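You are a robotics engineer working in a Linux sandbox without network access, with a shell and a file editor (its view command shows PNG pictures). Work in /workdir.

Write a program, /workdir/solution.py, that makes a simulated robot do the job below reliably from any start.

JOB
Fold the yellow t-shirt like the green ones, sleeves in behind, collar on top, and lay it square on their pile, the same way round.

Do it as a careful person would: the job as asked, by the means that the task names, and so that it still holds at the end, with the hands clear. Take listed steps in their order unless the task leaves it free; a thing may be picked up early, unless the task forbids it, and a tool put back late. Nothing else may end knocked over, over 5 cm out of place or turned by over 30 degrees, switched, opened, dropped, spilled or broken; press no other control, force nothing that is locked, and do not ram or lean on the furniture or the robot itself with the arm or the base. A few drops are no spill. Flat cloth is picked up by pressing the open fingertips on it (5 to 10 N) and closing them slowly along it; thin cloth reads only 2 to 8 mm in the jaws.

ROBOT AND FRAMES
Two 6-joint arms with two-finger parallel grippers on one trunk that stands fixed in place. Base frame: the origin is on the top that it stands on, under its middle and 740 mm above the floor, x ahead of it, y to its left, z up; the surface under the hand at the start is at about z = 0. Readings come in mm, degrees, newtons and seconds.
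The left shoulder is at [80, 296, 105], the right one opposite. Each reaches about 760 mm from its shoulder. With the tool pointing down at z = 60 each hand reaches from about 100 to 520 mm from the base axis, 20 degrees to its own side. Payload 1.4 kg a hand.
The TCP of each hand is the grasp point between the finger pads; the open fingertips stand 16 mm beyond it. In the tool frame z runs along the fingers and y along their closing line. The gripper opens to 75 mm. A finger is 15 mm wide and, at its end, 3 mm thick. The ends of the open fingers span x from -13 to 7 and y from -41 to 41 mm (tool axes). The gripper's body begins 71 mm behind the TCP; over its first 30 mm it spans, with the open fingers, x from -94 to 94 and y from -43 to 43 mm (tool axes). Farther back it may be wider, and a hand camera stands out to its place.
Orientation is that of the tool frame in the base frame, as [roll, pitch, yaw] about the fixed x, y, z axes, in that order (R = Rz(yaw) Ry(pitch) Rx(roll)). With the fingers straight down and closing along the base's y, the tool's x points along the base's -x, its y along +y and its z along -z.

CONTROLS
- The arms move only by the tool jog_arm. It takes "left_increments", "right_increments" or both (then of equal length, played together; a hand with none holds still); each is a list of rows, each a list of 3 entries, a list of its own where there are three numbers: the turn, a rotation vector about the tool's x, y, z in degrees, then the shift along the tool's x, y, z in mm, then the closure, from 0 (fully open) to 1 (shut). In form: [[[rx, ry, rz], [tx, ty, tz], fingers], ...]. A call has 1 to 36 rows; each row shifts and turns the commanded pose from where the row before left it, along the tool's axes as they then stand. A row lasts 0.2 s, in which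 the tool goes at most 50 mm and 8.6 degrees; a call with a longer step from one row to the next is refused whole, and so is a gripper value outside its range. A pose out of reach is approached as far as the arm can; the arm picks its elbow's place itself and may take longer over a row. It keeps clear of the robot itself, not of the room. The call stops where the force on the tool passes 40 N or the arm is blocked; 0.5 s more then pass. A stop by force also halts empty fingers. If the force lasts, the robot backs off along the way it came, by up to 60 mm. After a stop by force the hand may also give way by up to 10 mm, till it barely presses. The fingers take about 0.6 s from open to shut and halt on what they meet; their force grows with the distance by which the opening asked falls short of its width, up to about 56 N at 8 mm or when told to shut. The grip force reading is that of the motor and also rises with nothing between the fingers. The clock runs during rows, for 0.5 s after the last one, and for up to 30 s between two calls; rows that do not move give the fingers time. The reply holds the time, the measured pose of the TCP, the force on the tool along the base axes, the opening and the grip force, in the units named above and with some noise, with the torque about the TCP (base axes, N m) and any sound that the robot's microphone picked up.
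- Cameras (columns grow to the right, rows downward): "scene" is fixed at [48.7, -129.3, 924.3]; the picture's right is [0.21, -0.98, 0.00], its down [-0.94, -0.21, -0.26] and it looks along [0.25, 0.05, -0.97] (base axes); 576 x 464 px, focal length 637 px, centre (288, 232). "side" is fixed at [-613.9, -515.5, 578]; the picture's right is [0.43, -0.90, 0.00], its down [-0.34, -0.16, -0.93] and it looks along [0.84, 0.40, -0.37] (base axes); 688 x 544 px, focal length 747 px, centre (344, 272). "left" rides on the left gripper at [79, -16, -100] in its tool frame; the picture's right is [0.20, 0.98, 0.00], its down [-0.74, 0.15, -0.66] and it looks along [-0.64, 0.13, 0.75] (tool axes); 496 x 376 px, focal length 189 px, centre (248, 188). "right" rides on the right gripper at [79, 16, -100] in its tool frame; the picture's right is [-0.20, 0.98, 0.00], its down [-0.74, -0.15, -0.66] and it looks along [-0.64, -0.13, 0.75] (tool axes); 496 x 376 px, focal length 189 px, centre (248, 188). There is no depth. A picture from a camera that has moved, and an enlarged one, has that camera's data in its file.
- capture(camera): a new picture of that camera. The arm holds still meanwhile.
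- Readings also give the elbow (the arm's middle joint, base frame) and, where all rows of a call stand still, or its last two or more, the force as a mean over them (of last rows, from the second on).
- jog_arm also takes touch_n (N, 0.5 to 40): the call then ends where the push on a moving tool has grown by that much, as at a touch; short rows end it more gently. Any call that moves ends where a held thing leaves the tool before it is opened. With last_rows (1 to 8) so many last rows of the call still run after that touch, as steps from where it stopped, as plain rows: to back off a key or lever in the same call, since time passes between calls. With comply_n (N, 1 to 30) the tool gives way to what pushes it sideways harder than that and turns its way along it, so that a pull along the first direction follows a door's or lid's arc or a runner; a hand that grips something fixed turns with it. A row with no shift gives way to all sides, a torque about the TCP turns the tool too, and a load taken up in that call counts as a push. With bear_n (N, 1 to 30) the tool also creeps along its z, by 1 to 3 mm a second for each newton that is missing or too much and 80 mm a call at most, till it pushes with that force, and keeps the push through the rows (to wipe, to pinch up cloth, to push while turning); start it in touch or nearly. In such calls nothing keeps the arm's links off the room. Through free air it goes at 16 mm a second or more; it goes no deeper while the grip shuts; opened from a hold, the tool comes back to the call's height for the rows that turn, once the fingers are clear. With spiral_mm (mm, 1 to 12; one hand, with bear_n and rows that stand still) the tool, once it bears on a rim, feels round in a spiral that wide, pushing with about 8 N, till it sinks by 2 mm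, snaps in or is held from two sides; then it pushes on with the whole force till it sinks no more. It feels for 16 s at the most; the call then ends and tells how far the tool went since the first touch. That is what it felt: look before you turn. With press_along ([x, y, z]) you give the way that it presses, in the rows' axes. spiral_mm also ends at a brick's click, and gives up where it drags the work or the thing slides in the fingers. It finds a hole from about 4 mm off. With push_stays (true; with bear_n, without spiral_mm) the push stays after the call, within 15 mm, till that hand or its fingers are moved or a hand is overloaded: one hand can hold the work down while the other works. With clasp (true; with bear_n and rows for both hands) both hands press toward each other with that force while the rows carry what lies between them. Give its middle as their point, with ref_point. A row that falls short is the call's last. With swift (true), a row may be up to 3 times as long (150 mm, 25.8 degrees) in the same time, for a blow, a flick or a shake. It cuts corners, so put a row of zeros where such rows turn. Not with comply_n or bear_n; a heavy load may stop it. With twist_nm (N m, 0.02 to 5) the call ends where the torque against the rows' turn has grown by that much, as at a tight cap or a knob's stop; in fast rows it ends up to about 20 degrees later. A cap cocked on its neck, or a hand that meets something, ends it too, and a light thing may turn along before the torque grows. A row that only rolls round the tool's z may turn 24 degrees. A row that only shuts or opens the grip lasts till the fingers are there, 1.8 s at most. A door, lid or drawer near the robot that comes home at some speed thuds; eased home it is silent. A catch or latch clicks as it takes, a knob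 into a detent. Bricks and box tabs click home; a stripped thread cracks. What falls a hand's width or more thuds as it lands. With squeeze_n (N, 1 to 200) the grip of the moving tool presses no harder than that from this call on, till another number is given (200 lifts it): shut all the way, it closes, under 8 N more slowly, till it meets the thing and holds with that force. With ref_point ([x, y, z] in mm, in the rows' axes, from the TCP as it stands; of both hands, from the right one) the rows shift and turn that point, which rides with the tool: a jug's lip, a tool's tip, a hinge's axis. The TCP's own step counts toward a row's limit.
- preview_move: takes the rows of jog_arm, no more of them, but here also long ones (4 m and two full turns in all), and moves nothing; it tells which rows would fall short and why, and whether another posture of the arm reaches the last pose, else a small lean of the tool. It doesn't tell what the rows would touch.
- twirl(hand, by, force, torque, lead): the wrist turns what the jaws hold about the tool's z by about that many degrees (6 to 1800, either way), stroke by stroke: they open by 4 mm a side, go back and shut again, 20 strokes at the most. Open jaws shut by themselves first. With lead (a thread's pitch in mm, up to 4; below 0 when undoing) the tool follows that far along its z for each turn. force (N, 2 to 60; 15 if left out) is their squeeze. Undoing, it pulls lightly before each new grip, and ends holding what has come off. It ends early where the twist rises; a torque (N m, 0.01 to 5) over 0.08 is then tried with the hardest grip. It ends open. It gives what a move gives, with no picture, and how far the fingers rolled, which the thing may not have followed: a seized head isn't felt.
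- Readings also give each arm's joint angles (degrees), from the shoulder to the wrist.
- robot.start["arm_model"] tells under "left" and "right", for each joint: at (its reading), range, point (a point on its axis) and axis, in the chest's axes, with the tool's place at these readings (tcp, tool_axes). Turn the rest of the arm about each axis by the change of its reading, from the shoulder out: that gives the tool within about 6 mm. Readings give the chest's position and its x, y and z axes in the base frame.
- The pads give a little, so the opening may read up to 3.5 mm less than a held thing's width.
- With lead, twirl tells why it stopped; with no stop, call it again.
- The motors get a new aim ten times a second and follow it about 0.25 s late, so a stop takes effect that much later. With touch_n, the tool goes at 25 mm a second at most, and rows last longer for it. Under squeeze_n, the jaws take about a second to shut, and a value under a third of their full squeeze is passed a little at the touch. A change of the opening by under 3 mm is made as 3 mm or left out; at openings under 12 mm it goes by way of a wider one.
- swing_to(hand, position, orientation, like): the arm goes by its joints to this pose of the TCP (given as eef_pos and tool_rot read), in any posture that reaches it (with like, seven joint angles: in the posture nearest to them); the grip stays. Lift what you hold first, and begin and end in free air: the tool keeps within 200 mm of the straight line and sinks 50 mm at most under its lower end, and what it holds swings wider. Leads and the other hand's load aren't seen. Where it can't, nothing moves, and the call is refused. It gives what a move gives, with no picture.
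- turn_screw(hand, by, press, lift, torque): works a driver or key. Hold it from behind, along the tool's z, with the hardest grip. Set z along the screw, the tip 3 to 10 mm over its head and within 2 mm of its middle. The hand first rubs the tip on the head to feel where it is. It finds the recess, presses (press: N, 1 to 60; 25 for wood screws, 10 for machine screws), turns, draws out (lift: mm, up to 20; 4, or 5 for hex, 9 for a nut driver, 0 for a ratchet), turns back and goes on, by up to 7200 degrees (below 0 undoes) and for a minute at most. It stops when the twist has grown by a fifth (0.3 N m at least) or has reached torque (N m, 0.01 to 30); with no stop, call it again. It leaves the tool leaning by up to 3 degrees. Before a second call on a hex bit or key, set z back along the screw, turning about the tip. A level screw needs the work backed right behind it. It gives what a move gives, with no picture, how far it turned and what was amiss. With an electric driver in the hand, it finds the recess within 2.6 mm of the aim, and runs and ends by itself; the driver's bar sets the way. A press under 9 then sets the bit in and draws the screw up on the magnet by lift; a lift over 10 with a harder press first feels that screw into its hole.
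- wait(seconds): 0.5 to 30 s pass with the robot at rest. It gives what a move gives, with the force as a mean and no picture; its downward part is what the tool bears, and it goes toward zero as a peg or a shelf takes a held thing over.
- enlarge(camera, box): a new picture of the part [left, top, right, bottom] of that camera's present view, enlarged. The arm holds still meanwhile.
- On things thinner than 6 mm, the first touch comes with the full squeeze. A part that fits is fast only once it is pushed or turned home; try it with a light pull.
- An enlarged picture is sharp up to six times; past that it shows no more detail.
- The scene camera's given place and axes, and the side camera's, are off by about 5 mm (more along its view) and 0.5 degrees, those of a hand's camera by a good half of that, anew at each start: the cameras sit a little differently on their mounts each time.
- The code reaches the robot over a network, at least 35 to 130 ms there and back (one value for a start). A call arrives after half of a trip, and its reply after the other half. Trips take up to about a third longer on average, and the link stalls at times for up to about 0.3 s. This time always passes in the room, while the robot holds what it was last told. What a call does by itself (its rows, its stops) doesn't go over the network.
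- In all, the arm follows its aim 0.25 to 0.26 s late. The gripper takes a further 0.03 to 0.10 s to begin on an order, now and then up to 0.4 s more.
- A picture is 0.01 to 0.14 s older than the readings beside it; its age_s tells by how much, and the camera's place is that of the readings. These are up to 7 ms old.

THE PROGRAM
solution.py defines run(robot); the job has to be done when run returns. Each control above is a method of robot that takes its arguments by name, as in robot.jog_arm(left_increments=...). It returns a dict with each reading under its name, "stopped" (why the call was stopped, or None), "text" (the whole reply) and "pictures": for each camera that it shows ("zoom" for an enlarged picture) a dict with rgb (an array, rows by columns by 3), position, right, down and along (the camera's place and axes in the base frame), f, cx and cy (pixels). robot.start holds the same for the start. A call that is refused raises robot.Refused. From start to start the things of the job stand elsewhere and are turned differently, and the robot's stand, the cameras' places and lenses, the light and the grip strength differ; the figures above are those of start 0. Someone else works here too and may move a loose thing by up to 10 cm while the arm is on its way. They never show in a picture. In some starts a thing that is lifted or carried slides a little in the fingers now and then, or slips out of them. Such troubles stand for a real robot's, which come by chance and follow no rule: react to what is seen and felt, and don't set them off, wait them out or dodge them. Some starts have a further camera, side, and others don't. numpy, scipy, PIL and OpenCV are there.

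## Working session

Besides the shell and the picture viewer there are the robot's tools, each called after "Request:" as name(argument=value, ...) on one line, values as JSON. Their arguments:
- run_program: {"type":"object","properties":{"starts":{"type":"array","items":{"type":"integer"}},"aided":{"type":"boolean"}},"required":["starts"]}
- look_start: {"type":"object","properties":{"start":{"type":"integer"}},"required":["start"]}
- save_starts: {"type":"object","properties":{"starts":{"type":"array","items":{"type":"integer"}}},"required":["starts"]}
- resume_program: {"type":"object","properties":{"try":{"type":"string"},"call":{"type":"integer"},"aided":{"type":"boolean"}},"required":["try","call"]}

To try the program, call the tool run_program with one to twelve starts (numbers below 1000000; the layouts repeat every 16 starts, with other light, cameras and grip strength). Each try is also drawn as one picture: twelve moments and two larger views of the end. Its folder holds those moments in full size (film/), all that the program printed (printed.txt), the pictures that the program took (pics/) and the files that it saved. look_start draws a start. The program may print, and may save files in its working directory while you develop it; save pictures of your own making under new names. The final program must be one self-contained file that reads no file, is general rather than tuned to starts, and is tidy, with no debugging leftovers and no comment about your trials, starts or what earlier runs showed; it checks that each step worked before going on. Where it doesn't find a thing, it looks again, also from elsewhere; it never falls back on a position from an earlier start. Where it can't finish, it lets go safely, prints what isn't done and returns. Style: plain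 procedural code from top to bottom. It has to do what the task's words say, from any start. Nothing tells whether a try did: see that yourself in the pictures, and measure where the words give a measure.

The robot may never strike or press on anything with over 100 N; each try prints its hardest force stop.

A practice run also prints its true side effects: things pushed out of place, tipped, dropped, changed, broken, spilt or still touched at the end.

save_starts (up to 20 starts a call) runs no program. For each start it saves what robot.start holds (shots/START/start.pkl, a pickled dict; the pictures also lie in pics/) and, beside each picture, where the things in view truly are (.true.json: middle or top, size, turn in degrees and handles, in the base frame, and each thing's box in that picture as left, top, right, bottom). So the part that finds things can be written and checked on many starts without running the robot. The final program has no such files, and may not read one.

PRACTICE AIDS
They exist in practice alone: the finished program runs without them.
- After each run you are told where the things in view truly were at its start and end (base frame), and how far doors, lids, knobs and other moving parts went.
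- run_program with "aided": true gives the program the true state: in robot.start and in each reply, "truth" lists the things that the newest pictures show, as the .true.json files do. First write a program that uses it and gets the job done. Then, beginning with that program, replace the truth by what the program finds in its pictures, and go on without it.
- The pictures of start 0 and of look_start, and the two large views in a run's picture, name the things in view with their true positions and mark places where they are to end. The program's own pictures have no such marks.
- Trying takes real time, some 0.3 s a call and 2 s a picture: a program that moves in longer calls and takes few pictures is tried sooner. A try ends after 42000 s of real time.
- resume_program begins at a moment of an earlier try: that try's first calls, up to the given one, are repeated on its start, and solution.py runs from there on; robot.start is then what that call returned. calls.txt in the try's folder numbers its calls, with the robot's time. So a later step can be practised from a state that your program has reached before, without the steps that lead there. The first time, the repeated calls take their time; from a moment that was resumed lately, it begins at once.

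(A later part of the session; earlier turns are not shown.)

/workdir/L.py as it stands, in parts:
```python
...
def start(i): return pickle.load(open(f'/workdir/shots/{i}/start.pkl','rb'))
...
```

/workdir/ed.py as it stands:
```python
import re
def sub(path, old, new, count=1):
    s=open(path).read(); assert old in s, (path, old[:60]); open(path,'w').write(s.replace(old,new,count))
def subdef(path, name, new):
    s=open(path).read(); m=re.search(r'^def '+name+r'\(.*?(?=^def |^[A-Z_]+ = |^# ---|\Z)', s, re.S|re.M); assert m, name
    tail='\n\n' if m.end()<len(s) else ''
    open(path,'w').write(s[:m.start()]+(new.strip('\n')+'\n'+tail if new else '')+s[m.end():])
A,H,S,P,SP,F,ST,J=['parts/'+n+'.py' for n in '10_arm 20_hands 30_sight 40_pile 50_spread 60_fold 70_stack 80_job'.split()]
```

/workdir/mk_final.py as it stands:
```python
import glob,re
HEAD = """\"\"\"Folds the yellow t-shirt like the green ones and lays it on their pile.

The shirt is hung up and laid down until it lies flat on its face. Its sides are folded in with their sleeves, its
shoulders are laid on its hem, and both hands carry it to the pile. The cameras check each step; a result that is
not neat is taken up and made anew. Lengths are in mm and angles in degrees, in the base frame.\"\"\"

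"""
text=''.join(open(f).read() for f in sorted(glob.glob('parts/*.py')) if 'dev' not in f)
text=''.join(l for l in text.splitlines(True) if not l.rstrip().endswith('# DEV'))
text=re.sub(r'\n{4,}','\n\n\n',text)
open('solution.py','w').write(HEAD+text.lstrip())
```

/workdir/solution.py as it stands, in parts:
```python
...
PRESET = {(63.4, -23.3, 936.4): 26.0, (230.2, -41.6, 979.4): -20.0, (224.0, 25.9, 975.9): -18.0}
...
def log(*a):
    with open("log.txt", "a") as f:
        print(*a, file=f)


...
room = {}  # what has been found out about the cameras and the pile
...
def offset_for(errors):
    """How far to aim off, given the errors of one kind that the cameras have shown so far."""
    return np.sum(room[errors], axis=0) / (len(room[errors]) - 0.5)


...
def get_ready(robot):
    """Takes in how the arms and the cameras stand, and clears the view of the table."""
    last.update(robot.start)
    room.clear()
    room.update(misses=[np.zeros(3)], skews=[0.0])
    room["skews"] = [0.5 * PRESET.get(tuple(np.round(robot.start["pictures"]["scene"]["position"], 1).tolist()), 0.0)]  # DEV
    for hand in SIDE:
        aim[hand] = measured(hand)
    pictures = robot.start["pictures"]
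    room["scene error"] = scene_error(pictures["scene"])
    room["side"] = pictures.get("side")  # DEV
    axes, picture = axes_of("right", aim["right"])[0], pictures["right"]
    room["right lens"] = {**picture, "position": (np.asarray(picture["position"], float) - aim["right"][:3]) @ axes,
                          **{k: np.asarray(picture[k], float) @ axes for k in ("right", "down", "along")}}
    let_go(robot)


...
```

Request:
run_program(starts=[405,408,404,410,321,337,327,342,333,332,334,335], aided=true)

```text
start 405: the program ran to its end; ended at 392 s after 240 calls; force stops 0; side effects: none; picture: runs/057_start405/film.png
truly, at the start (base frame, mm): yellow stamped t-shirt middle [228.0, -173.0, 30.0], its own corners (two of the hem, then the upper outer ends) [[195.0, -189.0, 2.0], [161.0, -141.0, 2.0], [174.0, -181.0, 23.0], [252.0, -148.0, 2.0]], the middle of its top edge [207.0, -104.0, 2.0], 21% lying open; folded green t-shirt middle [474.0, -321.0, 31.0], turned -73.0 degrees; folded green t-shirt middle [477.0, -312.0, 10.0], turned -76.0 degrees
truly, at the end (base frame, mm): yellow stamped t-shirt middle [313.0, 39.0, 16.0], its own corners (two of the hem, then the upper outer ends) [[358.0, 104.0, 17.0], [383.0, 89.0, 11.0], [355.0, -11.0, 18.0], [320.0, 13.0, 22.0]], the middle of its top edge [409.0, 113.0, 2.0], 27% lying open; folded green t-shirt middle [474.0, -321.0, 31.0], turned -73.0 degrees; folded green t-shirt middle [477.0, -312.0, 10.0], turned -76.0 degrees
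Beginning again at 204 s: the t-shirt is not folded neatly
Not done: time cap

start 408: the program ran to its end; ended at 343 s after 203 calls; force stops 1, the hardest at 40 N; side effects: none; picture: runs/057_start408/film.png
truly, at the start (base frame, mm): yellow stamped t-shirt middle [228.0, -173.0, 30.0], its own corners (two of the hem, then the upper outer ends) [[195.0, -189.0, 2.0], [161.0, -141.0, 2.0], [174.0, -181.0, 23.0], [252.0, -148.0, 2.0]], the middle of its top edge [207.0, -104.0, 2.0], 21% lying open; folded green t-shirt middle [475.0, -325.0, 31.0], turned -52.0 degrees; folded green t-shirt middle [485.0, -320.0, 10.0], turned -54.0 degrees
truly, at the end (base frame, mm): yellow stamped t-shirt middle [469.0, -333.0, 58.0], its own corners (two of the hem, then the upper outer ends) [[539.0, -298.0, 53.0], [522.0, -322.0, 52.0], [489.0, -331.0, 50.0], [482.0, -287.0, 56.0]], the middle of its top edge [546.0, -277.0, 46.0], 25% lying open; folded green t-shirt middle [473.0, -321.0, 31.0], turned -50.0 degrees; folded green t-shirt middle [484.0, -319.0, 10.0], turned -54.0 degrees
Beginning again at 152 s: the t-shirt is not folded neatly on the table
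The t-shirt lies folded on the pile.

start 404: the program ran to its end; ended at 395 s after 222 calls; force stops 0; side effects: none; picture: runs/057_start404/film.png
truly, at the start (base frame, mm): yellow stamped t-shirt middle [228.0, -173.0, 30.0], its own corners (two of the hem, then the upper outer ends) [[195.0, -189.0, 2.0], [161.0, -141.0, 2.0], [174.0, -181.0, 23.0], [252.0, -148.0, 2.0]], the middle of its top edge [207.0, -104.0, 2.0], 21% lying open; folded green t-shirt middle [472.0, -367.0, 31.0], turned -62.0 degrees; folded green t-shirt middle [478.0, -359.0, 10.0], turned -64.0 degrees
truly, at the end (base frame, mm): yellow stamped t-shirt middle [310.0, 9.0, 8.0], its own corners (two of the hem, then the upper outer ends) [[345.0, 267.0, 2.0], [559.0, 62.0, 2.0], [332.0, -184.0, 17.0], [100.0, 91.0, 1.0]], the middle of its top edge [206.0, -116.0, 2.0], 82% lying open; folded green t-shirt middle [470.0, -360.0, 31.0], turned -60.0 degrees; folded green t-shirt middle [476.0, -354.0, 10.0], turned -63.0 degrees
Beginning again at 239 s: the t-shirt does not lie square on the pile
Not done: time cap

start 410: the program ran to its end; ended at 234 s after 144 calls; force stops 0; side effects: none; picture: runs/057_start410/film.png
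truly, at the start (base frame, mm): yellow stamped t-shirt middle [228.0, -173.0, 30.0], its own corners (two of the hem, then the upper outer ends) [[195.0, -189.0, 2.0], [161.0, -141.0, 2.0], [174.0, -181.0, 23.0], [252.0, -148.0, 2.0]], the middle of its top edge [207.0, -104.0, 2.0], 21% lying open; folded green t-shirt middle [470.0, -387.0, 31.0], turned -26.0 degrees; folded green t-shirt middle [469.0, -374.0, 10.0], turned -28.0 degrees
truly, at the end (base frame, mm): yellow stamped t-shirt middle [461.0, -397.0, 55.0], its own corners (two of the hem, then the upper outer ends) [[486.0, -315.0, 57.0], [519.0, -343.0, 50.0], [485.0, -388.0, 63.0], [430.0, -365.0, 50.0]], the middle of its top edge [507.0, -295.0, 43.0], 26% lying open; folded green t-shirt middle [470.0, -389.0, 31.0], turned -28.0 degrees; folded green t-shirt middle [467.0, -374.0, 10.0], turned -28.0 degrees
The t-shirt lies folded on the pile.

start 321: the program ran to its end; ended at 394 s after 221 calls; force stops 0; side effects: none; picture: runs/057_start321/film.png
truly, at the start (base frame, mm): yellow stamped t-shirt middle [228.0, -173.0, 30.0], its own corners (two of the hem, then the upper outer ends) [[195.0, -189.0, 2.0], [161.0, -141.0, 2.0], [174.0, -181.0, 23.0], [252.0, -148.0, 2.0]], the middle of its top edge [207.0, -104.0, 2.0], 21% lying open; folded green t-shirt middle [397.0, -492.0, 31.0], turned -24.0 degrees; folded green t-shirt middle [397.0, -480.0, 10.0], turned -27.0 degrees
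truly, at the end (base frame, mm): yellow stamped t-shirt middle [339.0, 48.0, 15.0], its own corners (two of the hem, then the upper outer ends) [[354.0, 120.0, 18.0], [420.0, 65.0, 7.0], [392.0, 38.0, 17.0], [324.0, 110.0, 14.0]], the middle of its top edge [436.0, 109.0, 2.0], 27% lying open; folded green t-shirt middle [397.0, -492.0, 31.0], turned -24.0 degrees; folded green t-shirt middle [397.0, -480.0, 10.0], turned -27.0 degrees
Beginning again at 132 s: the t-shirt is not folded neatly on the table
Not done: time cap

start 337: the program ran to its end; ended at 400 s after 230 calls; force stops 0; side effects: none; picture: runs/057_start337/film.png
truly, at the start (base frame, mm): yellow stamped t-shirt middle [228.0, -173.0, 30.0], its own corners (two of the hem, then the upper outer ends) [[195.0, -189.0, 2.0], [161.0, -141.0, 2.0], [174.0, -181.0, 23.0], [252.0, -148.0, 2.0]], the middle of its top edge [207.0, -104.0, 2.0], 21% lying open; folded green t-shirt middle [397.0, -492.0, 31.0], turned -24.0 degrees; folded green t-shirt middle [397.0, -480.0, 10.0], turned -27.0 degrees
truly, at the end (base frame, mm): yellow stamped t-shirt middle [326.0, 33.0, 7.0], its own corners (two of the hem, then the upper outer ends) [[332.0, 228.0, 2.0], [525.0, 26.0, 2.0], [374.0, -214.0, 17.0], [98.0, 115.0, 17.0]], the middle of its top edge [324.0, 14.0, 6.0], 65% lying open; folded green t-shirt middle [438.0, -490.0, 31.0], turned -23.0 degrees; folded green t-shirt middle [436.0, -487.0, 10.0], turned -24.0 degrees
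Beginning again at 190 s: forced, was the t-shirt does not lie square on the pile
Not done: time cap

start 327: the program ran to its end; ended at 402 s after 226 calls; force stops 0; side effects: none; picture: runs/057_start327/film.png
truly, at the start (base frame, mm): yellow stamped t-shirt middle [228.0, -173.0, 30.0], its own corners (two of the hem, then the upper outer ends) [[195.0, -189.0, 2.0], [161.0, -141.0, 2.0], [174.0, -181.0, 23.0], [252.0, -148.0, 2.0]], the middle of its top edge [207.0, -104.0, 2.0], 21% lying open; folded green t-shirt middle [406.0, -432.0, 31.0], turned -29.0 degrees; folded green t-shirt middle [404.0, -417.0, 10.0], turned -31.0 degrees
truly, at the end (base frame, mm): yellow stamped t-shirt middle [308.0, 0.0, 5.0], its own corners (two of the hem, then the upper outer ends) [[350.0, 271.0, 5.0], [513.0, 50.0, 1.0], [327.0, -152.0, 1.0], [88.0, 59.0, 11.0]], the middle of its top edge [178.0, -144.0, 2.0], 88% lying open; folded green t-shirt middle [403.0, -424.0, 10.0], turned -33.0 degrees; folded green t-shirt middle [413.0, -442.0, 31.0], turned -32.0 degrees
Beginning again at 193 s: forced, was the t-shirt does not lie square on the pile
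Not done: time cap

start 342: the program ran to its end; ended at 399 s after 203 calls; force stops 0; side effects: none; picture: runs/057_start342/film.png
truly, at the start (base frame, mm): yellow stamped t-shirt middle [228.0, -173.0, 30.0], its own corners (two of the hem, then the upper outer ends) [[195.0, -189.0, 2.0], [161.0, -141.0, 2.0], [174.0, -181.0, 23.0], [252.0, -148.0, 2.0]], the middle of its top edge [207.0, -104.0, 2.0], 21% lying open; folded green t-shirt middle [525.0, -378.0, 31.0], turned -11.0 degrees; folded green t-shirt middle [524.0, -370.0, 10.0], turned -14.0 degrees
truly, at the end (base frame, mm): yellow stamped t-shirt middle [458.0, 146.0, 21.0], its own corners (two of the hem, then the upper outer ends) [[301.0, 257.0, 18.0], [307.0, 242.0, 16.0], [455.0, 110.0, 4.0], [527.0, 62.0, 58.0]], the middle of its top edge [557.0, 93.0, 23.0], 32% lying open; folded green t-shirt middle [525.0, -378.0, 31.0], turned -11.0 degrees; folded green t-shirt middle [524.0, -370.0, 10.0], turned -14.0 degrees
Beginning again at 124 s: the t-shirt is not folded neatly on the table
Not done: time cap

start 333: the program ran to its end; ended at 397 s after 197 calls; force stops 0; side effects: none; picture: runs/057_start333/film.png
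truly, at the start (base frame, mm): yellow stamped t-shirt middle [228.0, -173.0, 30.0], its own corners (two of the hem, then the upper outer ends) [[195.0, -189.0, 2.0], [161.0, -141.0, 2.0], [174.0, -181.0, 23.0], [252.0, -148.0, 2.0]], the middle of its top edge [207.0, -104.0, 2.0], 21% lying open; folded green t-shirt middle [450.0, -528.0, 31.0], turned -41.0 degrees; folded green t-shirt middle [453.0, -515.0, 10.0], turned -43.0 degrees
truly, at the end (base frame, mm): yellow stamped t-shirt middle [297.0, 20.0, 8.0], its own corners (two of the hem, then the upper outer ends) [[351.0, 212.0, 5.0], [542.0, 35.0, 2.0], [329.0, -175.0, 12.0], [159.0, 75.0, 1.0]], the middle of its top edge [154.0, -93.0, 7.0], 80% lying open; folded green t-shirt middle [450.0, -528.0, 31.0], turned -41.0 degrees; folded green t-shirt middle [453.0, -515.0, 10.0], turned -43.0 degrees
Beginning again at 143 s: the t-shirt is not folded neatly on the table
Not done: time cap

start 332: the program ran to its end; ended at 399 s after 227 calls; force stops 0; side effects: none; picture: runs/057_start332/film.png
truly, at the start (base frame, mm): yellow stamped t-shirt middle [228.0, -173.0, 30.0], its own corners (two of the hem, then the upper outer ends) [[195.0, -189.0, 2.0], [161.0, -141.0, 2.0], [174.0, -181.0, 23.0], [252.0, -148.0, 2.0]], the middle of its top edge [207.0, -104.0, 2.0], 21% lying open; folded green t-shirt middle [493.0, -341.0, 31.0], turned -45.0 degrees; folded green t-shirt middle [498.0, -332.0, 10.0], turned -48.0 degrees
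truly, at the end (base frame, mm): yellow stamped t-shirt middle [257.0, -97.0, 16.0], its own corners (two of the hem, then the upper outer ends) [[236.0, -258.0, 27.0], [270.0, -303.0, 14.0], [322.0, 0.0, 24.0], [330.0, -42.0, 1.0]], the middle of its top edge [225.0, 106.0, 12.0], 40% lying open; folded green t-shirt middle [493.0, -341.0, 31.0], turned -45.0 degrees; folded green t-shirt middle [498.0, -332.0, 10.0], turned -48.0 degrees
Beginning again at 181 s: the t-shirt is not folded neatly
Not done: time cap

start 334: the program ran to its end; ended at 396 s after 220 calls; force stops 0; side effects: none; picture: runs/057_start334/film.png
truly, at the start (base frame, mm): yellow stamped t-shirt middle [228.0, -173.0, 30.0], its own corners (two of the hem, then the upper outer ends) [[195.0, -189.0, 2.0], [161.0, -141.0, 2.0], [174.0, -181.0, 23.0], [252.0, -148.0, 2.0]], the middle of its top edge [207.0, -104.0, 2.0], 21% lying open; folded green t-shirt middle [449.0, -374.0, 31.0], turned -75.0 degrees; folded green t-shirt middle [453.0, -366.0, 10.0], turned -77.0 degrees
truly, at the end (base frame, mm): yellow stamped t-shirt middle [315.0, -7.0, 6.0], its own corners (two of the hem, then the upper outer ends) [[432.0, 188.0, 27.0], [568.0, 48.0, 2.0], [328.0, -153.0, 1.0], [225.0, -40.0, 28.0]], the middle of its top edge [157.0, -124.0, 2.0], 75% lying open; folded green t-shirt middle [449.0, -374.0, 31.0], turned -75.0 degrees; folded green t-shirt middle [453.0, -366.0, 10.0], turned -77.0 degrees
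Beginning again at 192 s: the t-shirt is not folded neatly
Not done: time cap

start 335: the program ran to its end; ended at 163 s after 97 calls; force stops 0; side effects: none; picture: runs/057_start335/film.png
truly, at the start (base frame, mm): yellow stamped t-shirt middle [228.0, -173.0, 30.0], its own corners (two of the hem, then the upper outer ends) [[195.0, -189.0, 2.0], [161.0, -141.0, 2.0], [174.0, -181.0, 23.0], [252.0, -148.0, 2.0]], the middle of its top edge [207.0, -104.0, 2.0], 21% lying open; folded green t-shirt middle [479.0, -364.0, 31.0], turned -40.0 degrees; folded green t-shirt middle [482.0, -350.0, 10.0], turned -42.0 degrees
truly, at the end (base frame, mm): yellow stamped t-shirt middle [468.0, -367.0, 56.0], its own corners (two of the hem, then the upper outer ends) [[499.0, -285.0, 60.0], [516.0, -308.0, 52.0], [542.0, -383.0, 52.0], [418.0, -303.0, 47.0]], the middle of its top edge [538.0, -292.0, 43.0], 27% lying open; folded green t-shirt middle [479.0, -364.0, 31.0], turned -40.0 degrees; folded green t-shirt middle [482.0, -350.0, 10.0], turned -42.0 degrees
The t-shirt lies folded on the pile.
```

```bash
cd /workdir; for d in runs/057_*; do echo == $d; grep -E '^(FINAL|SKEW|FAULT|BAD FOLD|BACK|STEP|   green|UNFIN|REACH|ARMS)' $d/log.txt | cut -c1-130; done
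```

```text
== runs/057_start321
   green [397.0, -492.0, 31.0] 66.0 0
   green [397.0, -480.0, 10.0] 63.0 0
ARMS 17.0 1 10 [[154, -88, 29, 35, 2, 17], [226, -151, 13, 0, 16, 42]]
SKEW -7 offset 0
BAD FOLD 132.0 the t-shirt is not folded neatly on the table
ARMS 19.0 0 12 [[149, -64, 24, 40, -4, 20], [213, -128, 0, 4, 9, 49]]
SKEW 18 offset -7
STEP [-34. 146.]
UNFINISHED time cap
== runs/057_start327
   green [406.0, -432.0, 31.0] 61.0 0
   green [404.0, -417.0, 10.0] 59.0 0
SKEW 4 offset 0
STEP [-12.  89.]
   green [400.0, -348.0, 31.0] 60.0 0
   green [404.0, -347.0, 10.0] 57.0 0
ARMS 18.0 0 3 [[327, 100, -10, 15, -7, -66], [378, 29, -12, 12, 17, -2]]
ARMS -9.0 0 15 [[337, 70, 25, 16, -6, -66], [380, 26, 25, 10, 17, -2]]
FINAL [ -6. -19.] 1 [211. 187.] [219. 192.] green 12 [26. 16.]
FAULT 193.4 forced, was the t-shirt does not lie square on the pile
STEP [-33. -59.]
STEP [ 43. -24.]
BACK 215.8 [-0.  1.]
   green [413.0, -442.0, 31.0] 58.0 0
   green [403.0, -424.0, 10.0] 57.0 0
UNFINISHED time cap
== runs/057_start332
   green [493.0, -341.0, 31.0] 45.0 0
   green [498.0, -332.0, 10.0] 42.0 0
ARMS 15.0 0 10 [[189, -105, 25, 41, -3, 15], [250, -157, 2, 0, 12, 32]]
SKEW -7 offset 0
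FINAL [ 2. -3.] 3 [216. 190.] [226. 196.] green 0 [23. 10.]
FAULT 181.1 the t-shirt is not folded neatly
UNFINISHED time cap
== runs/057_start333
   green [450.0, -528.0, 31.0] 49.0 0
   green [453.0, -515.0, 10.0] 47.0 0
SKEW -9 offset 0
BAD FOLD 143.3 the t-shirt is not folded neatly on the table
UNFINISHED time cap
== runs/057_start334
   green [449.0, -374.0, 31.0] 15.0 0
   green [453.0, -366.0, 10.0] 13.0 0
ARMS 18.0 1 11 [[129, -64, 29, 35, 2, 14], [184, -128, 12, 6, 18, 58]]
SKEW 11 offset 0
FINAL [1. 2.] 3 [214. 201.] [223. 205.] green 0 [39. -5.]
FAULT 192.3 the t-shirt is not folded neatly
UNFINISHED time cap
== runs/057_start335
   green [479.0, -364.0, 31.0] 50.0 0
   green [482.0, -350.0, 10.0] 48.0 0
SKEW 3 offset 0
ARMS 4.0 0 15 [[330, 88, 25, 16, -6, -68], [371, 28, 25, 9, 17, -3]]
FINAL [1. 8.] 3 [217. 195.] [222. 203.] green 0 [30. 18.]
FINAL [1. 8.] 3 [217. 195.] [222. 203.] green 0 [30. 18.]
FAULT 159.2 None
== runs/057_start337
   green [397.0, -492.0, 31.0] 66.0 0
   green [397.0, -480.0, 10.0] 63.0 0
ARMS 14.0 1 11 [[145, -98, 29, 34, 1, 14], [215, -160, 11, 0, 17, 43]]
SKEW -1 offset 0
STEP [-34. 146.]
   green [385.0, -343.0, 31.0] 60.0 0
   green [387.0, -349.0, 10.0] 61.0 0
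FINAL [ 5. -4.] -8 [212. 187.] [229. 202.] green 12 [34. 10.]
FAULT 189.9 forced, was the t-shirt does not lie square on the pile
STEP [ -56. -107.]
STEP [ 70. -37.]
BACK 215.0 [0. 1.]
   green [438.0, -490.0, 31.0] 67.0 0
   green [436.0, -487.0, 10.0] 66.0 0
REACH right -2.7 [572. -13. 375.  72.   0.  12.   1.]
UNFINISHED time cap
== runs/057_start342
   green [525.0, -378.0, 31.0] 79.0 0
   green [524.0, -370.0, 10.0] 76.0 0
ARMS 20.0 1 10 [[155, -76, 29, 35, 2, 18], [245, -144, 12, -1, 13, 42]]
SKEW 2 offset 0
BAD FOLD 124.2 the t-shirt is not folded neatly on the table
UNFINISHED time cap
== runs/057_start404
   green [472.0, -367.0, 31.0] 28.0 0
   green [478.0, -359.0, 10.0] 26.0 0
SKEW 19 offset -18
   green [470.0, -360.0, 31.0] 30.0 0
   green [476.0, -354.0, 10.0] 27.0 0
FINAL [14. 19.] -2 [215. 192.] [228. 194.] green 8 [18. 19.]
FAULT 238.7 the t-shirt does not lie square on the pile
UNFINISHED time cap
== runs/057_start405
   green [474.0, -321.0, 31.0] 17.0 0
   green [477.0, -312.0, 10.0] 14.0 0
ARMS 14.0 0 12 [[183, -104, 24, 43, -3, 14], [217, -147, 1, 3, 11, 38]]
SKEW 19 offset 26
FINAL [7. 3.] 6 [217. 185.] [224. 200.] green 6 [23.  6.]
FAULT 204.4 the t-shirt is not folded neatly
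SKEW 11 offset 36
UNFINISHED time cap
== runs/057_start408
   green [475.0, -325.0, 31.0] 38.0 0
   green [485.0, -320.0, 10.0] 36.0 0
ARMS 17.0 0 12 [[160, -53, 25, 41, -3, 20], [217, -105, 3, 4, 10, 44]]
SKEW 26 offset -20
BAD FOLD 151.9 the t-shirt is not folded neatly on the table
ARMS -1.0 0 12 [[154, -86, 24, 41, -3, 18], [210, -125, 1, 2, 11, 46]]
SKEW 6 offset -4
ARMS -8.0 0 15 [[337, 106, 26, 17, -6, -66], [357, 49, 26, 10, 17, -3]]
   green [473.0, -321.0, 31.0] 40.0 0
   green [484.0, -319.0, 10.0] 36.0 0
FINAL [-4. -1.] 2 [214. 185.] [219. 192.] green 8 [16.  1.]
FINAL [-4. -1.] 2 [214. 185.] [219. 192.] green 8 [16.  1.]
FAULT 339.6 None
== runs/057_start410
   green [470.0, -387.0, 31.0] 64.0 0
   green [469.0, -374.0, 10.0] 62.0 0
SKEW 10 offset 0
STEP [-13.  69.]
   green [457.0, -326.0, 31.0] 63.0 0
   green [462.0, -329.0, 10.0] 62.0 0
FINAL [3. 8.] -1 [217. 182.] [228. 184.] green 0 [21.  5.]
STEP [-21. -42.]
STEP [ 37. -19.]
   green [470.0, -389.0, 31.0] 62.0 0
   green [467.0, -374.0, 10.0] 62.0 0
BACK 230.6 [ 6. -5.]
FINAL [2. 9.] -1 [222. 175.] [232. 181.] green 9 [22.  7.]
FAULT 230.6 None
```

```bash
cd /workdir; stat -c '%y %n' runs/057_start*/solution.py runs/057_start*/printed.txt | cut -c12-19,36- | sort | awk 'NR==1||NR>12'; uptime; python - <<'E'
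import glob,re
for d in sorted(glob.glob('runs/057_*')):
    print(d[-3:],[l.strip() for l in open(d+'/log.txt') if l.startswith('BOX')])
E
```

```text
11:00:27 runs/057_start333/solution.py
11:37:17 runs/057_start335/printed.txt
11:48:27 runs/057_start410/printed.txt
12:16:44 runs/057_start408/printed.txt
12:20:41 runs/057_start333/printed.txt
12:22:08 runs/057_start337/printed.txt
12:22:19 runs/057_start327/printed.txt
12:24:04 runs/057_start334/printed.txt
12:25:05 runs/057_start405/printed.txt
12:25:27 runs/057_start342/printed.txt
12:27:50 runs/057_start321/printed.txt
12:28:01 runs/057_start404/printed.txt
12:28:28 runs/057_start332/printed.txt
 21:22:40 up 1 day,  6:14,  0 users,  load average: 0.00, 0.00, 0.00
321 ['BOX 132.0 [340.  23.] 33 [215. 198.] 0.96 8 27', 'BOX 373.3 [345.  47.] 39 [216. 184.] 0.97 12 27']
327 ['BOX 121.0 [331.  33.] 39 [218. 184.] 1.0 8 21', 'BOX 193.4 [ 413. -368.] 62 [211. 187.] 0.95 9 22']
332 ['BOX 142.3 [360.  29.] 48 [218. 180.] 0.96 7 21', 'BOX 181.1 [ 493. -339.] 49 [216. 190.] 0.96 9 37']
333 ['BOX 143.3 [345.  16.] 50 [227. 209.] 0.93 11 76']
334 ['BOX 151.7 [301.  40.] 42 [220. 185.] 0.97 13 36', 'BOX 192.3 [ 453. -370.] 19 [214. 201.] 0.97 10 37']
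335 ['BOX 116.1 [319.  30.] 40 [218. 190.] 0.99 11 27', 'BOX 156.3 [ 469. -356.] 51 [217. 195.] 0.97 9 31', 'BOX 159.2 [ 469. -356.] 51 [217. 195.] 0.97 9 31']
337 ['BOX 126.6 [319.  30.] 39 [215. 181.] 0.98 10 26', 'BOX 189.9 [ 402. -343.] 54 [212. 187.] 0.99 8 30']
342 ['BOX 124.2 [323.  59.] 35 [216. 204.] 0.97 16 29']
404 ['BOX 197.2 [345.  49.] 45 [219. 172.] 0.97 8 37', 'BOX 238.7 [ 473. -330.] 26 [215. 192.] 0.95 10 34']
405 ['BOX 164.5 [336.  24.] 49 [220. 181.] 0.97 10 46', 'BOX 204.4 [ 479. -314.] 22 [217. 185.] 0.97 14 32', 'BOX 382.7 [322.  48.] 41 [217. 182.] 0.98 8 26']
408 ['BOX 151.9 [365.  74.] 46 [240. 194.] 0.93 12 55', 'BOX 295.3 [324.  62.] 41 [228. 179.] 0.97 14 25', 'BOX 336.8 [ 483. -345.] 38 [214. 185.] 0.98 8 30', 'BOX 339.6 [ 483. -345.] 38 [214. 185.] 0.98 8 30']
410 ['BOX 140.0 [332.  28.] 48 [221. 176.] 0.98 12 29', 'BOX 201.0 [ 448. -327.] 62 [217. 182.] 0.99 10 25', 'BOX 230.6 [ 471. -393.] 62 [222. 175.] 0.99 10 25']
```

```bash
cd /workdir; python - <<'E'
from ed import *
sub(H,'''    return np.sum(room[errors], axis=0) / (len(room[errors]) - 0.5)''','''    return np.mean(room[errors], axis=0)''')
sub(J,'''    room["skews"] = [0.5 * PRESET.get(tuple(np.round(robot.start["pictures"]["scene"]["position"], 1).tolist()), 0.0)]  # DEV
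''','')
E
printf 'def run(robot):\n    robot.wait(seconds=0.5)\n' > solution.py
```

```text
(no output)
```

Request:
resume_program(try="055_start404", call=1)

```text
start 404: the program ran to its end; ended at 4 s after 1 calls; force stops 0; side effects: none; picture: runs/058_start404/film.png
truly, at the start (base frame, mm): yellow stamped t-shirt middle [228.0, -173.0, 30.0], its own corners (two of the hem, then the upper outer ends) [[195.0, -189.0, 2.0], [161.0, -141.0, 2.0], [174.0, -181.0, 23.0], [252.0, -148.0, 2.0]], the middle of its top edge [207.0, -104.0, 2.0], 21% lying open; folded green t-shirt middle [472.0, -367.0, 31.0], turned -62.0 degrees; folded green t-shirt middle [478.0, -359.0, 10.0], turned -64.0 degrees
truly, at the end (base frame, mm): yellow stamped t-shirt middle [228.0, -173.0, 30.0], its own corners (two of the hem, then the upper outer ends) [[195.0, -189.0, 2.0], [161.0, -141.0, 2.0], [174.0, -181.0, 23.0], [252.0, -148.0, 2.0]], the middle of its top edge [207.0, -104.0, 2.0], 21% lying open; folded green t-shirt middle [472.0, -367.0, 31.0], turned -62.0 degrees; folded green t-shirt middle [478.0, -359.0, 10.0], turned -64.0 degrees
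```

```bash
cd /workdir; python mk_final.py; diff sol_055.py solution.py
```

```text
263a264,268
> def offset_for(errors):
>     """How far to aim off, given the errors of one kind that the cameras have shown so far."""
>     return np.mean(room[errors], axis=0)
> 
> 
1222a1228
>     If the shoulders have come to lie askew before, the hands make up for that.
1230c1236
<     longer = 0.4 * (held["left"] - held["right"])[:2] @ axis + 2.5
---
>     longer = 0.4 * (held["left"] - held["right"])[:2] @ axis + 2.5 + 0.25 * np.clip(offset_for("skews"), -32.0, 32.0)
1255a1262,1267
> def skew_of(shirt, box):
>     """How much farther out the right shoulder of a folded shirt lies than its left."""
>     ends = edges_along(shirt["points"], box["middle"], -left_of(box["axis"]), [70.0, 62.0, 54.0, -54.0, -62.0, -70.0])[:, 1]
>     return np.nan_to_num(ends[:3].mean() - ends[3:].mean())
> 
> 
1272a1285,1286
>     if hems and box["fill"] > 0.92 and (np.abs(box["size"] - FOLDED) < 30.0).all():
>         room["skews"].append(offset_for("skews") + skew_of(shirt, box) - 3.0)
1404c1418
<     """The pile, with the pose from which it was seen from above."""
---
>     """The pile, with the pose from which it was seen from above. One that has lost its outline is found by its corner."""
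1416c1430,1433
<     raise Unfinished("the pile of green t-shirts can't be seen")
---
>     middle = set_right(robot, room["pile"]["middle"], room["pile"]["axis"]) if "pile" in room else None
>     if middle is None:
>         raise Unfinished("the pile of green t-shirts can't be seen")
>     return {**room["pile"], "middle": middle, "view": view_of(middle)}
1449,1450c1466,1467
<     miss = np.mean(room["misses"], axis=0)
<     axis, middle = toward(heading(pile["axis"]) - miss[2]), pile["middle"] + ([0.0, 8.0] - miss[:2]) @ frame_of(pile["axis"])
---
>     miss = offset_for("misses")
>     axis, middle = toward(heading(pile["axis"]) - miss[2]), pile["middle"] + ([3.0, 8.0] - miss[:2]) @ frame_of(pile["axis"])
1525,1527c1542,1545
<     green = GRID[ndimage.binary_opening(np.logical_and(*green_mask(colours, shown & on_table(GRID))))]
<     beyond = (np.abs((green - box["middle"]) @ frame_of(box["axis"]).T) - 0.5 * box["size"]).max(1)
<     return {**shirt, **box, "green": np.sort(np.append(np.zeros(80), beyond[beyond < 140.0]))[-80]}
---
>     green = ndimage.binary_opening(np.logical_and(*green_mask(colours, shown & on_table(GRID))))
>     green &= ndimage.binary_propagation(shirt["mask"], mask=green | ndimage.binary_dilation(shirt["mask"], iterations=6))
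>     beyond = (np.abs((GRID[green] - box["middle"]) @ frame_of(box["axis"]).T) - 0.5 * box["size"]).max(1)
>     return {**shirt, **box, "green": np.sort(np.append(np.zeros(80), beyond))[-80]}
1551a1570,1574
> def from_print(shirt):
>     """How far the shirt's middle lies from its print, toward the collar and to the left."""
>     return frame_of(shirt["axis"]) @ (shirt["middle"] - shirt["print"].mean(0)) if face_up(shirt) else np.zeros(2)
> 
> 
1557,1558c1580
<     turn = abs(miss_of(shirt, pile)[2])
<     to_collar = frame_of(shirt["axis"]) @ (shirt["middle"] - shirt["print"].mean(0)) if face_up(shirt) else np.zeros(2)
---
>     turn, to_collar = abs(miss_of(shirt, pile)[2]), from_print(shirt)
1616a1639,1643
> def in_the_way():
>     """Whether the pile has been slid to where the shirt's sleeve comes to lie when it is spread out."""
>     return from_home() > 24.0 and (room["pile"]["middle"] + PILE_CORNER @ frame_of(room["pile"]["axis"])) @ ALONG < MIDDLE + 210.0
> 
> 
1629,1632c1656,1660
<         shirt = put_back(robot, shirt)
<         return shirt, fault_of(shirt, room["pile"], margin + 14.0)
<     if shirt and shirt["fill"] > 0.9 and (np.abs(miss_of(shirt, pile)) < [35.0, 35.0, 14.0]).all():
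<         room["misses"].append(np.mean(room["misses"], axis=0) + miss_of(shirt, pile))
---
>         moved = put_back(robot, shirt)
>         # Wrinkles shade differently in another light, so they are not judged again.
>         return moved, fault_of(moved and {**moved, "wrinkles": shirt["wrinkles"]}, room["pile"], margin + 14.0)
>     if shirt and shirt["fill"] > 0.9 and from_print(shirt)[0] > 8.0 and (np.abs(miss_of(shirt, pile)) < [35.0, 35.0, 14.0]).all():
>         room["misses"].append(offset_for("misses") + miss_of(shirt, pile))
1642c1670
<     room["misses"] = [np.zeros(3)]
---
>     room.update(misses=[np.zeros(3)], skews=[0.0])
1662a1691,1693
>         if in_the_way():
>             put_back(robot, None)
>             shirt = shirt and shirt_on(robot, room["pile"])
```

```bash
cd /workdir; ls -lt | head -20; wc solution.py sol_055.py; python -m py_compile solution.py && echo ok; grep -n "PATIENCE\|CAP\b\|FORCE" solution.py | head -20
```

```text
total 620
-rw-r--r--   1 agent agent 89201 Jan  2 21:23 solution.py
drwxr-xr-x 325 agent agent 12288 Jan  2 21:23 runs
-rw-r--r--   1 agent agent  1070 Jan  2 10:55 cl.py
-rw-r--r--   1 agent agent  1782 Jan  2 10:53 tl.py
-rw-r--r--   1 agent agent   865 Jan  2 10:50 rp3.py
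-rw-r--r--   1 agent agent  2393 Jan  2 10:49 rp2.py
-rw-r--r--   1 agent agent  1006 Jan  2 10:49 pv2.py
-rw-r--r--   1 agent agent   994 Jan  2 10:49 rp.py
drwxr-xr-x   2 agent agent  4096 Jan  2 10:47 parts_055
-rw-r--r--   1 agent agent 87411 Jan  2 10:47 sol_055.py
-rw-r--r--   1 agent agent  5980 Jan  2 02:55 resume_part.py
-rw-r--r--   1 agent agent  2613 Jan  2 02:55 mkcases.py
drwxr-xr-x   2 agent agent  4096 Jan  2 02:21 parts
-rw-r--r--   1 agent agent   698 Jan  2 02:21 mk_final.py
-rw-r--r--   1 agent agent    44 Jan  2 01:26 br.sh
drwxr-xr-x   2 agent agent  4096 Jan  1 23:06 parts_051
-rw-r--r--   1 agent agent  1374 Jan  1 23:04 gp.py
drwxr-xr-x   2 agent agent  4096 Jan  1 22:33 parts_050
-rw-r--r--   1 agent agent  1143 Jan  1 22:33 tc.py
  1712  11640  89201 solution.py
  1681  11423  87411 sol_055.py
  3393  23063 176612 total
ok
834:PATIENCE = 3300.0
1054:        if last["time"] > PATIENCE:
1651:    shirt, margin = shirt_on(robot, pile), np.interp(last["time"] / PATIENCE, [0.15, 0.75], [0.0, 6.0])
1688:        if last["time"] > PATIENCE - 300.0:
```

```bash
cd /workdir; cp solution.py sol_final2.py; printf 'def run(robot):\n    print("stub")\n' > solution.py; ls runs | tail -30
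```

```text
052_start318
053_start307
054_start320
054_start326
055_start400
055_start401
055_start402
055_start403
055_start404
055_start405
055_start406
055_start407
055_start408
055_start409
055_start410
055_start411
056_start404
057_start321
057_start327
057_start332
057_start333
057_start334
057_start335
057_start337
057_start342
057_start404
057_start405
057_start408
057_start410
058_start404
```

Request:
resume_program(try="055_start404", call=1)

```text
start 404: the program ran to its end; ended at 3 s after 0 calls; force stops 0; side effects: none; picture: runs/059_start404/film.png
truly, at the start (base frame, mm): yellow stamped t-shirt middle [228.0, -173.0, 30.0], its own corners (two of the hem, then the upper outer ends) [[195.0, -189.0, 2.0], [161.0, -141.0, 2.0], [174.0, -181.0, 23.0], [252.0, -148.0, 2.0]], the middle of its top edge [207.0, -104.0, 2.0], 21% lying open; folded green t-shirt middle [472.0, -367.0, 31.0], turned -62.0 degrees; folded green t-shirt middle [478.0, -359.0, 10.0], turned -64.0 degrees
truly, at the end (base frame, mm): yellow stamped t-shirt middle [228.0, -173.0, 30.0], its own corners (two of the hem, then the upper outer ends) [[195.0, -189.0, 2.0], [161.0, -141.0, 2.0], [174.0, -181.0, 23.0], [252.0, -148.0, 2.0]], the middle of its top edge [207.0, -104.0, 2.0], 21% lying open; folded green t-shirt middle [472.0, -367.0, 31.0], turned -62.0 degrees; folded green t-shirt middle [478.0, -359.0, 10.0], turned -64.0 degrees
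stub
```

```bash
cd /workdir; cp sol_final2.py solution.py; wc solution.py
```

```text
 1712 11640 89201 solution.py
```

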